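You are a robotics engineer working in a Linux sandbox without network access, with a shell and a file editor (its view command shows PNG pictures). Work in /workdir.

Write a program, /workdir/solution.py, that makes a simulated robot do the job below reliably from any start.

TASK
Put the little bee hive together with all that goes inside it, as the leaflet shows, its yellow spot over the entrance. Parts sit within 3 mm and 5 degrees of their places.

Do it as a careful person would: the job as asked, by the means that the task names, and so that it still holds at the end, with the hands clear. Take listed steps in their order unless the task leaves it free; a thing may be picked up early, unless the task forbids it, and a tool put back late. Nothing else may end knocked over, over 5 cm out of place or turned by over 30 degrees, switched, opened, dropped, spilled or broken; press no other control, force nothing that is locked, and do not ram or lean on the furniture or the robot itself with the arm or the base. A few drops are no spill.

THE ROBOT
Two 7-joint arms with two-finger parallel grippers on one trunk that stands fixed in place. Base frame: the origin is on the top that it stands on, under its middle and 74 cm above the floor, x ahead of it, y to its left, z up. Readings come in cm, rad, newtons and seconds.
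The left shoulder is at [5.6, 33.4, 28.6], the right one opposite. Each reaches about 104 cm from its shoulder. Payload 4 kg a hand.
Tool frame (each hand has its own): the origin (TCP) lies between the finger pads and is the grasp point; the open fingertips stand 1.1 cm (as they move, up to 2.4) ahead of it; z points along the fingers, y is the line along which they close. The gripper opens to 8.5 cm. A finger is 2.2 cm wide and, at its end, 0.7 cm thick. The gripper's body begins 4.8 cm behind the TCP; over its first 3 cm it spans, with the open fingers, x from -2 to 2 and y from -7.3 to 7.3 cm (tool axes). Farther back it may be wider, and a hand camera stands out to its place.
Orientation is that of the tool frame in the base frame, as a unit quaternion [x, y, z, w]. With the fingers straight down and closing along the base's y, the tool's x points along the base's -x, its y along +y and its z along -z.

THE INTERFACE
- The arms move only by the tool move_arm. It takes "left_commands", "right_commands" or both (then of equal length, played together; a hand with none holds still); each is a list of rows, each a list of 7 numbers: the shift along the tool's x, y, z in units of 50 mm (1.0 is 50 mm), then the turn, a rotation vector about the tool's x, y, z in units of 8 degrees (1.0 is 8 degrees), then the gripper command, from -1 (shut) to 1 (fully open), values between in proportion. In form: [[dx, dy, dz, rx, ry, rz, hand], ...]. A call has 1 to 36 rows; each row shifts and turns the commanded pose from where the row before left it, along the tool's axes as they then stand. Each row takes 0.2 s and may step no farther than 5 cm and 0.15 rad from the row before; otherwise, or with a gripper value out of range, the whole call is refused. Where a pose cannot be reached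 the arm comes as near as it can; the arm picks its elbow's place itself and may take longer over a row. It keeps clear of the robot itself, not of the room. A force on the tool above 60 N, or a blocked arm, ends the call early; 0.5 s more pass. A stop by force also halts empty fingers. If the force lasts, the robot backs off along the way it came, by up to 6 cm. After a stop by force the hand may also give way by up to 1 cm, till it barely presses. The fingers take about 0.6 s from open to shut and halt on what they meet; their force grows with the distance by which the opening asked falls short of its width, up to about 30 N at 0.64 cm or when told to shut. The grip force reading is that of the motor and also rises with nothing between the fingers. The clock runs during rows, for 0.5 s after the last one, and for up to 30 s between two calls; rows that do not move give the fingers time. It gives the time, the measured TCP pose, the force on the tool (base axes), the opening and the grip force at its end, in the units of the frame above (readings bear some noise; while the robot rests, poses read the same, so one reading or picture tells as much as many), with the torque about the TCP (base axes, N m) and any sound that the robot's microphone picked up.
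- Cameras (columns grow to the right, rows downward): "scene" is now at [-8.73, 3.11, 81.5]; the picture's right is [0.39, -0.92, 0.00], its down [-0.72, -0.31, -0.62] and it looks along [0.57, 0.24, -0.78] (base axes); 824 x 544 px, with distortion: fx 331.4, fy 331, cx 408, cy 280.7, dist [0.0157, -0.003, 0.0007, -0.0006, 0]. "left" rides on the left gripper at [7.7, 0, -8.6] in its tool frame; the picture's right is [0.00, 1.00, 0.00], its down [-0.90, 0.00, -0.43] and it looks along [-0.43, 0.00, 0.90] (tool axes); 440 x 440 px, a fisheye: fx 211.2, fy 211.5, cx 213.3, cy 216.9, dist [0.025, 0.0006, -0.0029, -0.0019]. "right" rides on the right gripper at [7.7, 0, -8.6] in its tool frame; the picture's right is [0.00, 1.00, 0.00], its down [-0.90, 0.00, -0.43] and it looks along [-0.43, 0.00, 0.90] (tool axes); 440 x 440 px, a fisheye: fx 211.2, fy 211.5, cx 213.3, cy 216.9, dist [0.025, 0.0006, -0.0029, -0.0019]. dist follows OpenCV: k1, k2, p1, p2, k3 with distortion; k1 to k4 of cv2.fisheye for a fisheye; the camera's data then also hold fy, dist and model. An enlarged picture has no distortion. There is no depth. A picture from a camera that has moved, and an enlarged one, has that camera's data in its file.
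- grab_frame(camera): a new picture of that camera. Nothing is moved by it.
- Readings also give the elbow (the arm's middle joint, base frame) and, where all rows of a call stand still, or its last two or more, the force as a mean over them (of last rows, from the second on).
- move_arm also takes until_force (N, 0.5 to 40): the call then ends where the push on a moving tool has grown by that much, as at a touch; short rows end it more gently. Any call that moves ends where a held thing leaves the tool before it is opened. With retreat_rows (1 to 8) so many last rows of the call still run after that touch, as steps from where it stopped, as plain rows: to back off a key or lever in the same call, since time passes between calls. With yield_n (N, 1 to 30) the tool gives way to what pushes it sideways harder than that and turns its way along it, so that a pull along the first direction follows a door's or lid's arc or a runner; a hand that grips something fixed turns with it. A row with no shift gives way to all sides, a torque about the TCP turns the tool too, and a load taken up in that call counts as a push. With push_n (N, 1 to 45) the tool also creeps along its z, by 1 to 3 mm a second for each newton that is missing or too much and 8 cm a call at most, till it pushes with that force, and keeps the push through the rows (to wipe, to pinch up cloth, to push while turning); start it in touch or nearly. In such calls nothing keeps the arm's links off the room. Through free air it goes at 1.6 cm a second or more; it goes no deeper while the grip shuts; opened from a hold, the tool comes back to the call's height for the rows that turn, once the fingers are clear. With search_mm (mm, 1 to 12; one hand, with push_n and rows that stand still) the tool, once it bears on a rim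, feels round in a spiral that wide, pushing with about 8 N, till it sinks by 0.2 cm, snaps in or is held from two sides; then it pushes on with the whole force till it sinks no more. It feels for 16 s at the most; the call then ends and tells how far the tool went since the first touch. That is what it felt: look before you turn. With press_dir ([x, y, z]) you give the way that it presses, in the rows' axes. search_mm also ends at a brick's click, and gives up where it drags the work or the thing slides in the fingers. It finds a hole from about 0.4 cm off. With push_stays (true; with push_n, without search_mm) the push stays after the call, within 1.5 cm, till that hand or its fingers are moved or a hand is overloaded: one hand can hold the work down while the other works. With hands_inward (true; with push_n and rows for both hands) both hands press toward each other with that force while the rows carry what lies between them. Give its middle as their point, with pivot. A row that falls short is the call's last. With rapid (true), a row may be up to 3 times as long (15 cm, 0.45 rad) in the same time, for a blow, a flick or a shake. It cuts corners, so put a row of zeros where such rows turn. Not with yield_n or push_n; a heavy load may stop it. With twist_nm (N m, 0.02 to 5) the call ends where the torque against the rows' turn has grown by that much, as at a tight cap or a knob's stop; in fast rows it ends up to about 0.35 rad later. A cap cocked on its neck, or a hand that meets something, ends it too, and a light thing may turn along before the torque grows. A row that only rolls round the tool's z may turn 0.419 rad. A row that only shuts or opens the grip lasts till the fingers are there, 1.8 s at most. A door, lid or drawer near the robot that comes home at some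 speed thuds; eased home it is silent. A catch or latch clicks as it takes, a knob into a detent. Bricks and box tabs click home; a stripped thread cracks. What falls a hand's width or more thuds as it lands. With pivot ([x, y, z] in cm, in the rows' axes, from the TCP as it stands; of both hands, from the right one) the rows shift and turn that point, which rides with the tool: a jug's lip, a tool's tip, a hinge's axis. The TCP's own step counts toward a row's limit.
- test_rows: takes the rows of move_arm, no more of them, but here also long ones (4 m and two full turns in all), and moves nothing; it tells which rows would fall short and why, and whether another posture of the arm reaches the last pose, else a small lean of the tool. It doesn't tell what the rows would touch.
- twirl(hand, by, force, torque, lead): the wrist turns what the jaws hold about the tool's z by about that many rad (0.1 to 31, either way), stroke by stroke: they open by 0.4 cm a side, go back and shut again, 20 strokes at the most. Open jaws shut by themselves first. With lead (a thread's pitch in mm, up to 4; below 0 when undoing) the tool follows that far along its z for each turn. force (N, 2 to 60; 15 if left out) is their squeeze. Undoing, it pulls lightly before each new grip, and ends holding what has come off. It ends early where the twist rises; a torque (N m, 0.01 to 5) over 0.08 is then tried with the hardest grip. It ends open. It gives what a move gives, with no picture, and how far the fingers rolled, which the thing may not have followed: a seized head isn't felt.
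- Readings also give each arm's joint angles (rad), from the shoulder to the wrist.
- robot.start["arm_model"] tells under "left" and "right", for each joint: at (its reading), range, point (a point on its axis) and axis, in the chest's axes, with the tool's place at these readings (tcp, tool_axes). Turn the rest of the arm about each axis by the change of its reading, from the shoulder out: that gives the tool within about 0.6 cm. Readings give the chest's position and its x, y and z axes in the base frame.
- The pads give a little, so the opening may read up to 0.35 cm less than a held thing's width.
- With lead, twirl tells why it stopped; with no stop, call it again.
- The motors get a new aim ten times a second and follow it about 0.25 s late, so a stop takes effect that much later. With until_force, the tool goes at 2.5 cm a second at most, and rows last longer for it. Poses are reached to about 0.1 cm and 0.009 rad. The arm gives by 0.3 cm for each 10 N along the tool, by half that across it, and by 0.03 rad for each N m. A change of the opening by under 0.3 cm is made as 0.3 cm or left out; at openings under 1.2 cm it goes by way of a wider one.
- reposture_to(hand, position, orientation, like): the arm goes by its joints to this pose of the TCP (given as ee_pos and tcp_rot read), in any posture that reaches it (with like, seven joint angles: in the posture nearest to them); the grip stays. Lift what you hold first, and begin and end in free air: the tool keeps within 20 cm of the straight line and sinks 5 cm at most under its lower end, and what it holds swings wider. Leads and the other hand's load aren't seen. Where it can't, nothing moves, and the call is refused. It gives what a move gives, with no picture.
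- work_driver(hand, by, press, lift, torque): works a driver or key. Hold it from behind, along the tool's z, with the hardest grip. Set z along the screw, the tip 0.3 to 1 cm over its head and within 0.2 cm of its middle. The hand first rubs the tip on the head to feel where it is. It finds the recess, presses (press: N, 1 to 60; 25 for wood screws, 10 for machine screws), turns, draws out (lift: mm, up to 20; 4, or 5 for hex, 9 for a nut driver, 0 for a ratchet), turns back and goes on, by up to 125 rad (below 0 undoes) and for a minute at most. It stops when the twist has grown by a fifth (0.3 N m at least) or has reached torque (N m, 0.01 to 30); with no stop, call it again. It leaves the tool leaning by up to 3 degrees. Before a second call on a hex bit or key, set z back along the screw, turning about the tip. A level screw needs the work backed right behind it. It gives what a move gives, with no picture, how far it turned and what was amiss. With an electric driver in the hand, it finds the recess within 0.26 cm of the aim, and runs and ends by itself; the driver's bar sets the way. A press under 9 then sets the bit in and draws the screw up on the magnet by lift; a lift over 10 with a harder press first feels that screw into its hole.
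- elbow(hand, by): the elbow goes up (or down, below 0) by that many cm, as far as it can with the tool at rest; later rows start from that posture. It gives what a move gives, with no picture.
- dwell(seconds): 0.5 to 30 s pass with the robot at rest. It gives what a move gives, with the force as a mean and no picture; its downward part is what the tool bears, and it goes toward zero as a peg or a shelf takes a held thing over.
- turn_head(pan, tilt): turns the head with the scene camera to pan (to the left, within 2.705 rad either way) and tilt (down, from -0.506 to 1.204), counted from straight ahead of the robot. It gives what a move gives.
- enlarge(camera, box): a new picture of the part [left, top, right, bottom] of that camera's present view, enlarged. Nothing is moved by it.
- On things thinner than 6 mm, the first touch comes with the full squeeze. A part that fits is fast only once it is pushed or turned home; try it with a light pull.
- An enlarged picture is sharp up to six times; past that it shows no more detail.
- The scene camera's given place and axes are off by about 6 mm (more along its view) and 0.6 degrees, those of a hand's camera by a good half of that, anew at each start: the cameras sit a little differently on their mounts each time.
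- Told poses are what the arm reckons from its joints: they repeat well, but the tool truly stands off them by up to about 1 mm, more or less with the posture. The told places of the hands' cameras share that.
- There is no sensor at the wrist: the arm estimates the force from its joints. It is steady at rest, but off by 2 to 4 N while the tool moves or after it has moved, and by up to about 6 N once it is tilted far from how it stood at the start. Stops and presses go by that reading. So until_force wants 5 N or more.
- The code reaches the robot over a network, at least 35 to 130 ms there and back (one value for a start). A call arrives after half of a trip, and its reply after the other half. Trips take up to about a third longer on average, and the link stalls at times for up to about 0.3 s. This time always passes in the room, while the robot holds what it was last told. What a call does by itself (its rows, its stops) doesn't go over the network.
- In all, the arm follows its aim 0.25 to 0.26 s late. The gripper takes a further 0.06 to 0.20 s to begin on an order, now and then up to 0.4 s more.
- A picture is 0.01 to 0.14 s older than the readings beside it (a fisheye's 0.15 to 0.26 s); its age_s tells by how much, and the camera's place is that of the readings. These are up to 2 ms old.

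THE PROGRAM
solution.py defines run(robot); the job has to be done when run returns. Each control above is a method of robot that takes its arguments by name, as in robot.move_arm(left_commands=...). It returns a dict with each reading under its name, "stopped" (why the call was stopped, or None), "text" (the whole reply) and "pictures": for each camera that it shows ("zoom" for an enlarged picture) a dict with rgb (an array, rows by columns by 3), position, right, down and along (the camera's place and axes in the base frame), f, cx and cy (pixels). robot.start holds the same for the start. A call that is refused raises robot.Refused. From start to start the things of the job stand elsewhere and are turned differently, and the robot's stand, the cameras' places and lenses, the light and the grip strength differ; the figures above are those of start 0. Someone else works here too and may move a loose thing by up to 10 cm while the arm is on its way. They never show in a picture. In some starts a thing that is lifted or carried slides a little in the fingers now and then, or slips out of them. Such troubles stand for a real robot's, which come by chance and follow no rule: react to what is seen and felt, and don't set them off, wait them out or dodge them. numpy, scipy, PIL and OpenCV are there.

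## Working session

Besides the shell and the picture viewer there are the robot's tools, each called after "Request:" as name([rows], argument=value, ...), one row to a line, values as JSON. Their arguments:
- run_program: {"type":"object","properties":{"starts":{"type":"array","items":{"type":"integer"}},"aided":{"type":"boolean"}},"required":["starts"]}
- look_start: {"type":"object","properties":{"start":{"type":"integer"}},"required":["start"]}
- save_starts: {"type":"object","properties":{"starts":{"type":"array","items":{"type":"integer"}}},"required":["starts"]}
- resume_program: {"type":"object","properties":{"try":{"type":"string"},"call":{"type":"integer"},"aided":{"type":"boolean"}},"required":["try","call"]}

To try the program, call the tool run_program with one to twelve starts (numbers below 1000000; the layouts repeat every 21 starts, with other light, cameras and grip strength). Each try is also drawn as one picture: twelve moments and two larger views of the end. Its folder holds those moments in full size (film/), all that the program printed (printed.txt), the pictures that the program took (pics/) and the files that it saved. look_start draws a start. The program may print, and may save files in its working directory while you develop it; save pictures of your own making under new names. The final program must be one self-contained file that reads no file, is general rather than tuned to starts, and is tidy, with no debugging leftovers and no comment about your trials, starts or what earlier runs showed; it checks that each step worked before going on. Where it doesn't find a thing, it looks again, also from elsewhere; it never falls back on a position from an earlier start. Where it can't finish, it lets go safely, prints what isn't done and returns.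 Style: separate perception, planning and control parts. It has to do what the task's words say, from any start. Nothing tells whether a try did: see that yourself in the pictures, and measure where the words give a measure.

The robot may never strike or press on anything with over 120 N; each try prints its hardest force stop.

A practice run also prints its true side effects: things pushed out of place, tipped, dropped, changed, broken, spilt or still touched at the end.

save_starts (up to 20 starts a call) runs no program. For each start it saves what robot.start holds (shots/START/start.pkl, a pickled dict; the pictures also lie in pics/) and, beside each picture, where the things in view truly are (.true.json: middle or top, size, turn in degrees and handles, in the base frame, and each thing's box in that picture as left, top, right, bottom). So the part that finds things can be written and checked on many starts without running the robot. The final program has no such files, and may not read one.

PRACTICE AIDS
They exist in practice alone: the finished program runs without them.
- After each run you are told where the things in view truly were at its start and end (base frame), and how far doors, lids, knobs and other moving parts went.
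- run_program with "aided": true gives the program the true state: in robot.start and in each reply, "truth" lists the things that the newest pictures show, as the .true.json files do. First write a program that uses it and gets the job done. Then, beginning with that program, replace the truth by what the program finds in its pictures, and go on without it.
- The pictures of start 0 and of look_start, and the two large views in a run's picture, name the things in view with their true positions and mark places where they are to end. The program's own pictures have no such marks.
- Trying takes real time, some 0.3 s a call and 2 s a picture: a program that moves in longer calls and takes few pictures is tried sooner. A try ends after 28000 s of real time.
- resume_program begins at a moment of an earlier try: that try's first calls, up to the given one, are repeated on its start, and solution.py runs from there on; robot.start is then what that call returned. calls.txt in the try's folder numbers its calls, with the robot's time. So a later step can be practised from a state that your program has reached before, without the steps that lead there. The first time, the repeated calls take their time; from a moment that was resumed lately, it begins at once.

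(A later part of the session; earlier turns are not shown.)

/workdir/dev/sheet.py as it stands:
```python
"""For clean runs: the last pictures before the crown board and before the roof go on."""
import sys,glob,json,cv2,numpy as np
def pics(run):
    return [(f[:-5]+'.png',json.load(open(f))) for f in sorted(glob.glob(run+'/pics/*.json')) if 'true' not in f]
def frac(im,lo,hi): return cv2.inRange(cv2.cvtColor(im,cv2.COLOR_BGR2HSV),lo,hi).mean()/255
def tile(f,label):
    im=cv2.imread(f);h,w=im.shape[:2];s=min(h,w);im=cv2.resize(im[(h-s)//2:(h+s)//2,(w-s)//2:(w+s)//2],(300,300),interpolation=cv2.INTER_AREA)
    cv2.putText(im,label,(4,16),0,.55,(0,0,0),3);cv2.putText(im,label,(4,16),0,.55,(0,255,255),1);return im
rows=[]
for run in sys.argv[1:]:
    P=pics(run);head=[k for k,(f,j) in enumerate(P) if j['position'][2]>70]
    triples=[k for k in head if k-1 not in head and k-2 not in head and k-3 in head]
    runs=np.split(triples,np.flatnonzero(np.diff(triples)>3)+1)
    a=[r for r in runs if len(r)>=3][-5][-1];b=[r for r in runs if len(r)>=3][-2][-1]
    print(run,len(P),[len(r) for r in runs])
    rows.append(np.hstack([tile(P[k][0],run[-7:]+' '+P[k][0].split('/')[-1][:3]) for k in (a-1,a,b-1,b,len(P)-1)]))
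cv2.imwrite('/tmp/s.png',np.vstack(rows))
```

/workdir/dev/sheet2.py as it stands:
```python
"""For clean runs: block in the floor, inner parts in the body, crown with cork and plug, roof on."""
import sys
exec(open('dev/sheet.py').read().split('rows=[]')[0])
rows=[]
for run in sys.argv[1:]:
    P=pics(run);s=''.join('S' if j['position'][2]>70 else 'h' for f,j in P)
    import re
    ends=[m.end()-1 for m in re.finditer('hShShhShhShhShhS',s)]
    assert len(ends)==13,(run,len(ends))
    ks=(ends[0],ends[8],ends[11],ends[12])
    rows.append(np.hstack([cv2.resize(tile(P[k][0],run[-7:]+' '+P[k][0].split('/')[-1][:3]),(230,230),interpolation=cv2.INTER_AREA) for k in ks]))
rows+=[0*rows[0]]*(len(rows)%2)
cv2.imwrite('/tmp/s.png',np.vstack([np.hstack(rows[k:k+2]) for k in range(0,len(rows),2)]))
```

View /tmp/s.png

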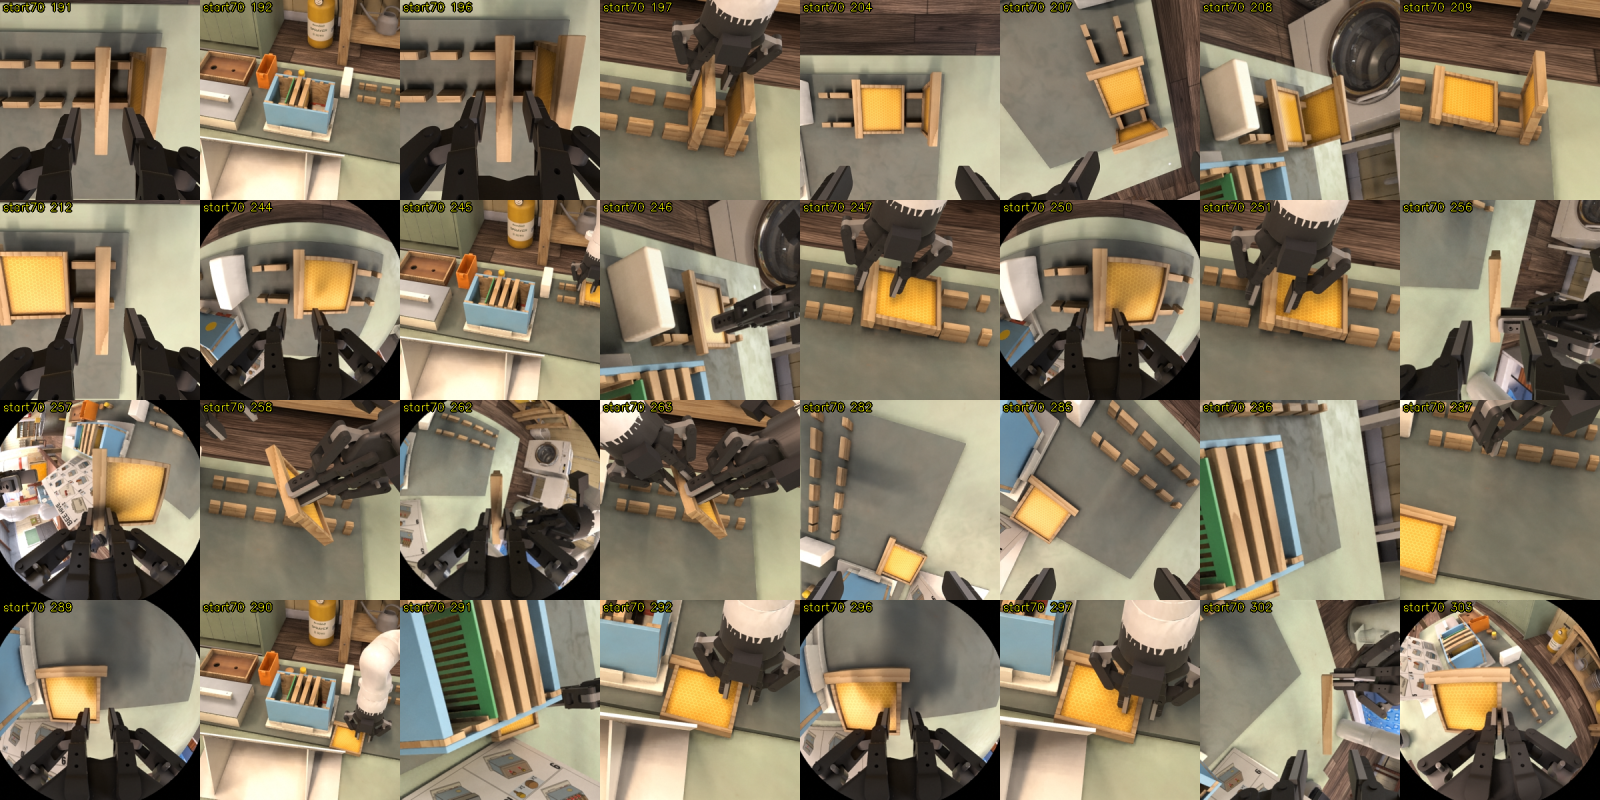

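```bash
cd /workdir && ls runs | tail -15 && python3 dev/sheet2.py runs/034_* && cat src/h_job*
```

```text
033_start57
033_start58
033_start59
033_start60
034_start61
034_start62
034_start63
034_start64
034_start65
034_start66
034_start67
034_start68
034_start69
034_start70
034_start71


# ======================================================================== the job

WORK_AREA = np.array([(39, -40, 0), (83, 64, 8)], float)  # the part of the table that both arms serve
TOLERANCE = (0.3, np.radians(5))  # of a part in its place
ATTEMPTS, SPARE_ROUNDS = 14, 6
GUARD = 8.0  # N
GATE = 0.8  # a part over its entry, for the last look before it goes in
NUDGES = 0.08 * np.array([0 * X, -X, X, 0 * X, -Y, Y])  # off the seat, for one try after another
SWINGS = (0, 0.014, -0.014, 0.026, -0.026)  # of a part whose foot has caught in its guides


class Job:
    def __init__(self, robot):
        self.rig, self.scene = Rig(robot), Scene()
        self.planner = Planner(self.scene)
        self.hand = "left"  # the one at work
        self.held = None  # the plan of the part that is in a hand
        self.home = None  # the tool's pose where it took that part up
        self.least_width = 0.0  # of the fingers while the part is between them
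        self.rolls = cycle((0, 1.3, -1.3, 0.6, 1.9, -0.6))  # of the hand for one look after another
        self.misses = {}  # for each part built in: by what distance and angle it was seen to be off its seat

    # -------------------------------------------------------------------- looking

    def look(self, camera, points=None):
        rig = self.rig
        solids = [solid for hand in HANDS for solid in hand_solids(rig.tool(hand), rig.width(hand), hand != camera)]
        limbs = np.concatenate([np.linspace(rig.reading[f"{hand}_elbow"], joint, 10) for hand in HANDS
                                for joint in (shoulder(hand), wrist_of(rig.tool(hand)))])
        return View(rig.picture(camera, points), self.scene.mounts[camera], solids, limbs)

    def look_at_seat(self, plan):
        """Views of a part and its seat from the hand at work, the idle hand and the head."""
        near = np.concatenate([plan.thing.corners, transform(plan.seat(plan.entry), plan.thing.shape.corners)])
        return [self.look(self.hand, box_round(near, 2)),
                self.look(other_hand(self.hand), box_round(np.concatenate([near, plan.base.corners]), 0.5)),
                self.look("scene", box_round(np.concatenate([near, self.scene.hive[0].corners]), 0.5))]

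    def clear_view(self):
        """Brings both arms up and aside, elbows high, and turns the head to the table."""
        rig = self.rig
        rig.move({hand: [shifted(rig.tool(hand), Z * (36 - rig.tool(hand)[2, 3])),
                         pose((48, 36 * side, 36), rig.tool(hand)[:3, :3])] for hand, side in HANDS.items()})
        for hand in HANDS:
            rig.park(hand)
        rig.face(WORK_AREA.mean(0))

    def survey(self):
        """Finds the whole kit: the large parts with the head, then all of it from above."""
        rig, scene = self.rig, self.scene
        area, views = WORK_AREA[:, :2], []
        for aside, height in ((21, 22), (13, 27), (29, 25)):
            head = self.look("scene", box_round(WORK_AREA))
            scene.discover([head], LANDMARKS, area)
            middle = np.mean(bounds(scene.corners) if len(scene.things) > 2 else WORK_AREA, 0)
            hands = []
            for roll in (0, 1.4, -1.4) if aside > 20 else (0, 1.4):
                rig.move({hand: [station(middle + Y * aside * side, roll * side, height)]
                          for hand, side in HANDS.items()}, rest=3)
                hands += [self.look(hand) for hand in HANDS]
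            scene.discover(hands, LANDMARKS, area)
            scene.calibrate(head, hands)
            views = [*views[:7], head, *hands]
            scene.discover(views, KIT, area)
            if not scene.missing(KIT):
                scene.refine(views)
                scene.hive = [scene.one("floor")]
                return
        raise Impasse("not found: " + ", ".join(scene.missing(KIT)))

    def search(self, thing, seat):
        """Finds a part that is not where it should be: round its last place first, then all over the board."""
        scene, last = self.scene, thing.middle
        thing.settled = False
        patches = transform(scene.one("board").pose, np.outer((-33, -11, 11, 33), Y))
        views = []
        for point, reach in ((last, 13), (last, 17), *((patch, 21) for patch in patches[length(patches - last).argsort()])):
            aside = point[1] - scene.hive[0].middle[1]
            self.take_turn(self.hand if aside * HANDS[self.hand] > -12 else other_hand(self.hand))
            area = scene.area(point, reach)
            region = box_round(np.c_[area, (0, 12)])
            views = views[:2] if point is last else []
            for _ in range(2):
                self.travel(self.hand, self.planner.lookout(self.hand, point, next(self.rolls)), FULL_OPENING)
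                views.append(self.look(self.hand, region))
            views += [self.look(other_hand(self.hand), region), self.look("scene", region)]
            if scene.hive_evidence(views) < SURE:
                scene.trace_hive(views)
            if scene.recover(views, thing, area, [thing.pose, seat()]):
                return
        raise Impasse(f"the {thing.kind} is nowhere to be seen")

    # -------------------------------------------------------------------- moving

    def check(self, stopped):
        """Notes where the held part has got to, and whether it is still held."""
        plan = self.held
        if plan and plan.hand == self.hand:
            plan.thing.pose = self.rig.tool(plan.hand) @ inverse(plan.grip.tool)
        if plan and (self.rig.width(plan.hand) < self.least_width or "left the tool" in (stopped or "")):
            self.held, plan.thing.gripped = None, False
            self.scene.let_fall(plan.thing)
            raise Setback("the part slipped out")

    def go(self, waypoints, speed, hand=None, rest=2):
        stopped = self.rig.move({hand or self.hand: waypoints}, speed, rest=rest)
        self.check(stopped)
        if stopped:
            raise Setback(stopped)

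    def feel_towards(self, goal, speed, guard=GUARD):
        """Moves until the hand or its load meets something. True if it got to the goal."""
        rig = self.rig
        before, last_stop = rig.force(self.hand), None
        for _ in range(3):
            stopped = rig.move({self.hand: [goal]}, speed, guard)
            self.check(stopped)
            if not stopped or length(rig.force(self.hand) - before) > 0.7 * guard \
                    or last_stop is not None and rig.offset(self.hand, last_stop) < 0.4:
                break
            last_stop = rig.tool(self.hand)
        return not stopped

    def rise(self, height, speed=GENTLE):
        self.go([shifted(self.rig.tool(self.hand), Z * height)], speed, rest=0)

    def way_to(self, hand, goal, load, room, rise=0.0):
        rig, other = self.rig, other_hand(hand)
        carried = self.held.thing if self.held and self.held.hand == hand else None
        way = route(hand, rig.tool(hand), goal, load,
                    self.planner.obstacles(carried) + hand_solids(rig.tool(other), rig.width(other)), room, rise)
        if way is None:
            raise Setback("there is no way for the hand")
        return way

    def travel(self, hand, goal, opening):
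        """Takes an empty hand to a pose, over everything in between."""
        rig, load = self.rig, lambda tool: hand_solids(tool, opening)
        if rig.wound_up(hand):
            self.go(self.way_to(hand, parked(hand), load, EMPTY_ROOM), CARRYING, hand)
            rig.park(hand)
        if rig.offset(hand, goal) > 1 or abs(rig.opening[hand] - opening) > 0.3:
            way = self.way_to(hand, goal, load, EMPTY_ROOM)
            rig.opening[hand] = opening
            self.go(way, FAST, hand, rest=3)

    def take_turn(self, hand):
        """Gives the work to one hand; the other goes to watch."""
        self.hand = hand
        self.travel(other_hand(hand), self.planner.post(other_hand(hand)), FULL_OPENING)

    def carry(self, goal):
        """Lifts the held part free, all the way with care where it is in the hive, and takes it to a pose."""
        part, top = self.held.thing, max(thing.corners[:, 2].max() for thing in self.scene.hive)
        height = max(2.0, (top + 0.5 - part.corners[:, 2].min()) * self.scene.on_hive(part))
        if not self.feel_towards(shifted(self.rig.tool(self.hand), Z * height), GENTLE, 2 * GUARD):
            raise Setback("the part is stuck")
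        rise = max(LIFT - height, 0) if self.home is not None else 0
        self.go(self.way_to(self.hand, goal, self.held.load, LOADED_ROOM, rise), CARRYING)
        if self.rig.offset(self.hand, goal) > 2:
            raise Setback("the arm falls short")

    # -------------------------------------------------------------------- taking

    def pick(self, plan):
        """Takes a part up. False if it turned out to lie elsewhere and needs a new plan."""
        scene, thing, planned = self.scene, plan.thing, plan.grasp
        self.take_turn(plan.hand)
        self.travel(self.hand, plan.drawn_back(planned), plan.opening)
        views = [self.look(self.hand, box_round(thing.corners, 3)), self.look("scene", box_round(scene.corners))]
        if not thing.settled or tilt_of(thing.pose) > 0.1:
            views += [self.look(camera, box_round(thing.corners, 5)) for camera in (other_hand(self.hand), "scene")]
        scene.refresh(views)
        if not scene.confirm(views, thing):
            raise Setback("the part is not where it was")
        if length(plan.grasp[:3, 3] - planned[:3, 3]) > 1 or angle_between(plan.grasp, planned) > 0.15:
            return False
        self.grasp(plan)
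        self.home = self.rig.tool(self.hand)
        return True

    def grasp(self, plan):
        """Brings the fingers round a part from just off it, sees that it is between them, and shuts them."""
        rig, thing = self.rig, plan.thing
        self.go([plan.drawn_back(plan.grasp)], 1.5 * GENTLE, rest=0)
        if rig.offset(self.hand, plan.drawn_back(plan.grasp)) > 1:
            raise Setback("the arm falls short")
        self.feel_towards(plan.grasp, GENTLE / 2)
        views = [self.look(self.hand, box_round(thing.corners, 2)), self.look("scene", box_round(thing.corners, 4))]
        if not self.scene.confirm(views, thing) or rig.offset(self.hand, plan.grasp) > 0.9:
            raise Setback("the part is not between the fingers")
        self.squeeze(plan.grip.width, HANDLING[thing.kind].soft)
        self.held, thing.settled, thing.gripped = plan, False, True

    def squeeze(self, width, soft):
        """Shuts the fingers on a part; on a soft one by small steps, and only until it is held."""
        rig = self.rig
        for opening in np.arange(width + 0.31, width - 0.7, -0.31) if soft else (0,):
            rig.jaws(self.hand, opening)
            if rig.width(self.hand) < width and rig.reading[f"{self.hand}_grasp_force"] > 3.5:
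                break
        if not max(width - 0.38, 0.12) < rig.width(self.hand) < width + 0.3:
            raise Setback("the fingers did not close on the part")
        self.least_width = 0.7 * opening + 0.3 * rig.width(self.hand)

    def hand_over(self, step, giver):
        """Holds a part out and takes it with the other hand. Returns that hand's plan."""
        rig, thing, planned = self.rig, giver.thing, giver.taker
        self.carry(giver.tool())
        self.hand, tool = planned.hand, rig.tool(giver.hand)
        try:
            self.travel(self.hand, planned.drawn_back(planned.grasp, STAGE), planned.opening)
            self.measure(giver, [self.look(camera, box_round(thing.corners, 3)) for camera in (*HANDS, "scene")])
            taker = next((plan for plan in self.planner.takers(step, giver, tool) if within_reach(plan.hand, plan.grasp)
                          and angle_between(plan.grasp, rig.tool(self.hand)) < 0.45), None)
            if taker is None:
                raise Setback("the part cannot be taken over as it is held")
            rig.opening[self.hand] = taker.opening
            self.grasp(taker)
        except Setback:
            self.back_off(STAGE)
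            self.take_turn(giver.hand)
            raise
        self.home = None
        self.let_go(giver, STAGE)
        self.take_turn(taker.hand)
        return taker

    def let_go(self, plan, room=HOVER):
        if self.held is plan:
            self.held, plan.thing.gripped = None, False
        self.rig.jaws(plan.hand, plan.released)
        self.go([plan.drawn_back(self.rig.tool(plan.hand), each) for each in sorted({HOVER, room})], 1.5 * GENTLE, plan.hand)

    def back_off(self, distance):
        """Opens the empty hand and draws it back along its fingers."""
        rig = self.rig
        rig.jaws(self.hand, max(rig.opening[self.hand], rig.width(self.hand) + 0.6, 1.6))
        rig.move({self.hand: [rig.tool(self.hand) @ pose(-distance * Z)]}, 1.5 * GENTLE)

    def put_back(self):
        """Sets the held part down where it was taken up, or else at a free spot."""
        self.put_down(self.planner.resting_place(self.held) if self.home is None else self.home)

    def put_down(self, goal):
        if self.rig.offset(self.hand, goal) > 2.5:
            self.carry(shifted(goal, Z * LIFT))
        self.feel_towards(shifted(goal, -0.1 * Z), GENTLE / 2)
        self.let_go(self.held)

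    def shove(self, hand, path):
        """Pushes a part that no grip can get at to where there is more room."""
        above, start, end, away = path
        self.take_turn(hand)
        self.travel(hand, above, 0)
        if self.feel_towards(start, GENTLE / 2):
            self.feel_towards(end, GENTLE / 2)
        self.go([shifted(self.rig.tool(hand), (away - end)[:3, 3])], GENTLE)

    # -------------------------------------------------------------------- fitting

    def measure(self, plan, views=None):
        """Sees how the part sits in the fingers and where the hive stands."""
        tool, before = self.rig.tool(plan.hand), plan.thing.pose
        if not self.scene.measure(views or self.look_at_seat(plan), plan.thing, tool):
            plan.thing.pose = before
            raise Setback("the held part or the hive cannot be made out")
        plan.grip = replace(plan.grip, tool=inverse(plan.thing.pose) @ tool)

    def settle(self, goal, point):
        stopped = self.rig.settle(self.hand, goal, point)
        self.check(stopped)
        return not stopped

    def align(self, plan):
        """Brings the part upright to the gate, right over its entry. False if it can't."""
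        gate = plan.entry + GATE
        for _ in range(4):
            if not self.feel_towards(plan.tool(gate), GENTLE / 2):
                return False
            self.measure(plan)
            miss = plan.thing.corners - transform(plan.seat(gate), plan.thing.shape.corners)
            if length(miss * (1, 1, 0.5)).max() < 0.3:
                return self.settle(plan.tool(gate), plan.seat(gate)[:3, 3])
        return False

    def sink(self, goal, speed):
        """Lowers the part to a pose. False if it catches on the way."""
        return self.feel_towards(goal, speed) and self.rig.tool(self.hand)[2, 3] < goal[2, 3] + 0.3

    def slide(self, plan, height):
        """Lets the part down in its guides; where its foot catches, swings that a little to either side."""
        goal = plan.tool(height)
        if self.sink(goal, GENTLE / 2):
            return True
        for swing in np.diff(SWINGS):
            self.rise(1.0)
            tool = self.rig.tool(self.hand)
            self.go([turned(tool, swing * plan.seat()[:3, 1], tool[:3, 3])], GENTLE)
            tool = self.rig.tool(self.hand)
            if self.sink(shifted(tool, Z * (goal - tool)[2, 3]), CREEPING):
                return True
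        return False

    def centre(self, plan, height):
        """Lowers the part in its guides and brings its top right over the seat. False if it doesn't hang there."""
        tool, top = plan.tool(height), plan.thing.shape.top
        if not self.feel_towards(tool, GENTLE / 2):
            return False
        self.measure(plan)
        point = transform(tool @ inverse(plan.grip.tool), top)
        miss = (transform(plan.seat(), top) - point) * (1, 1, 0)
        return seated(plan.thing, plan.seat(height), slack=2.5) and self.settle(shifted(tool, miss), point + miss)

    def touch_down(self, goal, press=0.0):
        """Sets the part down on its place, pushes it home if it needs that, and eases off."""
        before = self.rig.force(self.hand)
        self.feel_towards(shifted(goal, -Z * (0.1 + 0.04 * press)), CREEPING, max(press, GUARD))
        push = (self.rig.force(self.hand) - before)[2]
        if push > 5:
            self.rise(0.03 * (push - 2), CREEPING)

    def lower(self, plan):
        """Lets the part down from the gate. True if it may be let go where it then is."""
        drop = self.planner.drop(plan)
        if drop is None:
            raise Setback("the part sits badly in the fingers")
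        if plan.entry < drop + 3 or self.sink(plan.tool(plan.entry - 0.5), CREEPING) and self.slide(plan, drop + 0.8):
            if drop == 0 or plan.press:
                self.touch_down(plan.tool(), plan.press)
            elif self.centre(plan, drop):
                return True
        self.measure(plan)
        return seated(plan.thing, plan.seat())

    def insert(self, plan):
        """Takes the held part to the hive and lets it into its seat."""
        self.carry(plan.tool(plan.entry + APPROACH))
        self.measure(plan)
        place = plan.place
        for nudge in NUDGES:
            plan.place = shifted(place, nudge)
            if self.align(plan) and self.lower(plan):
                break
            self.rise(max(plan.seat(plan.entry + GATE + 0.5)[2, 3] - plan.thing.pose[2, 3], 0.5))
        else:
            raise Setback("the part does not go in")
        self.let_go(plan)
        self.inspect(plan)

    def inspect(self, plan):
        """Sees how a part sits that has been let go; if it seems off its seat, once more from above."""
        plan.thing.pose = plan.seat()
        views = self.look_at_seat(plan)
        if self.scene.measure(views, plan.thing) and seated(plan.thing, plan.seat()):
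            return
        self.travel(self.hand, self.planner.lookout(self.hand, plan.thing.middle, 0), FULL_OPENING)
        plan.thing.pose = plan.seat()
        if not self.scene.measure(views + self.look_at_seat(plan), plan.thing):
            raise Setback("the part is not at its seat")

    def carry_out(self, step, plan):
        if not self.pick(plan):
            return
        if plan.taker:
            self.insert(self.hand_over(step, plan))
        elif plan.entry:
            self.insert(plan)
        else:
            self.put_down(plan.tool())

    def build_in(self, step):
        """Brings the next part to its seat, whatever happens on the way. Gives way if an earlier one comes out."""
        self.planner.tried = []
        thing, seat = self.planner.parts_for(step)[0], lambda: self.planner.seat(step)
        lost = seated(thing, seat())  # it was in, and has not been seen since it came out
        for _ in range(ATTEMPTS):
            try:
                if lost:
                    self.put_back() if self.held else self.back_off(3)
                    self.search(thing, seat)
                elif plan := self.planner.plan(step):
                    thing = plan.thing
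                    self.carry_out(step, plan)
                elif seated(thing, seat(), slack=2):
                    break
                else:
                    if shove := self.planner.shove(step):
                        thing, hand, path = shove
                        self.shove(hand, path)
                    self.search(thing, seat)
                lost = False
            except Setback as reason:
                print(f"Setback with the {step.kind}: {reason}.")
                lost = True
            if not lost and seated(thing, seat()):
                break
            if self.planner.steps_left()[0] is not step:
                return
        if self.held or not seated(thing, seat(), slack=2):
            raise Impasse(f"the {step.kind} could not be brought to its seat")
        shift, *angles = miss_of(thing, seat())
        self.misses[thing] = length(shift), max(angles)
        self.scene.take_in(thing, seat())

    def stand_back(self):
        """Leaves both hands empty and clear of the hive."""
        if self.held:
            with suppress(Setback):
                self.put_back()
        if self.held:
            self.feel_towards(shifted(self.rig.tool(self.hand), -Z * self.held.thing.corners[:, 2].min()), GENTLE)
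            self.let_go(self.held)
        for hand in HANDS if self.scene.hive else ():
            self.travel(hand, self.planner.post(hand), FULL_OPENING)

    def report(self):
        misses = {thing: self.misses[thing] for thing in self.scene.hive[1:]}
        undone = [f"{thing.kind} ({10 * distance:.1f} mm and {np.degrees(angle):.1f} degrees off)"
                  for thing, (distance, angle) in misses.items() if distance > TOLERANCE[0] or angle > TOLERANCE[1]]
        undone += [step.kind for step in self.planner.steps_left()]
        if undone:
            return f"Not in place: {', '.join(undone)}."
        distance, angle = np.max(list(misses.values()), 0)
        return f"The hive is together, each part within {10 * distance:.1f} mm and {np.degrees(angle):.1f} degrees."


def run(robot):
    job = Job(robot)
    try:
        job.clear_view()
        job.survey()
        for _ in range(len(STEPS) + SPARE_ROUNDS):
            if left := job.planner.steps_left():
                job.build_in(left[0])
    except (Impasse, Setback, robot.Refused) as reason:
        print(f"Stopped: {reason}.")
    try:
        job.stand_back()
    except (Setback, robot.Refused) as reason:
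        print(f"The hands could not go back to their posts: {reason}.")
    print(job.report())
```

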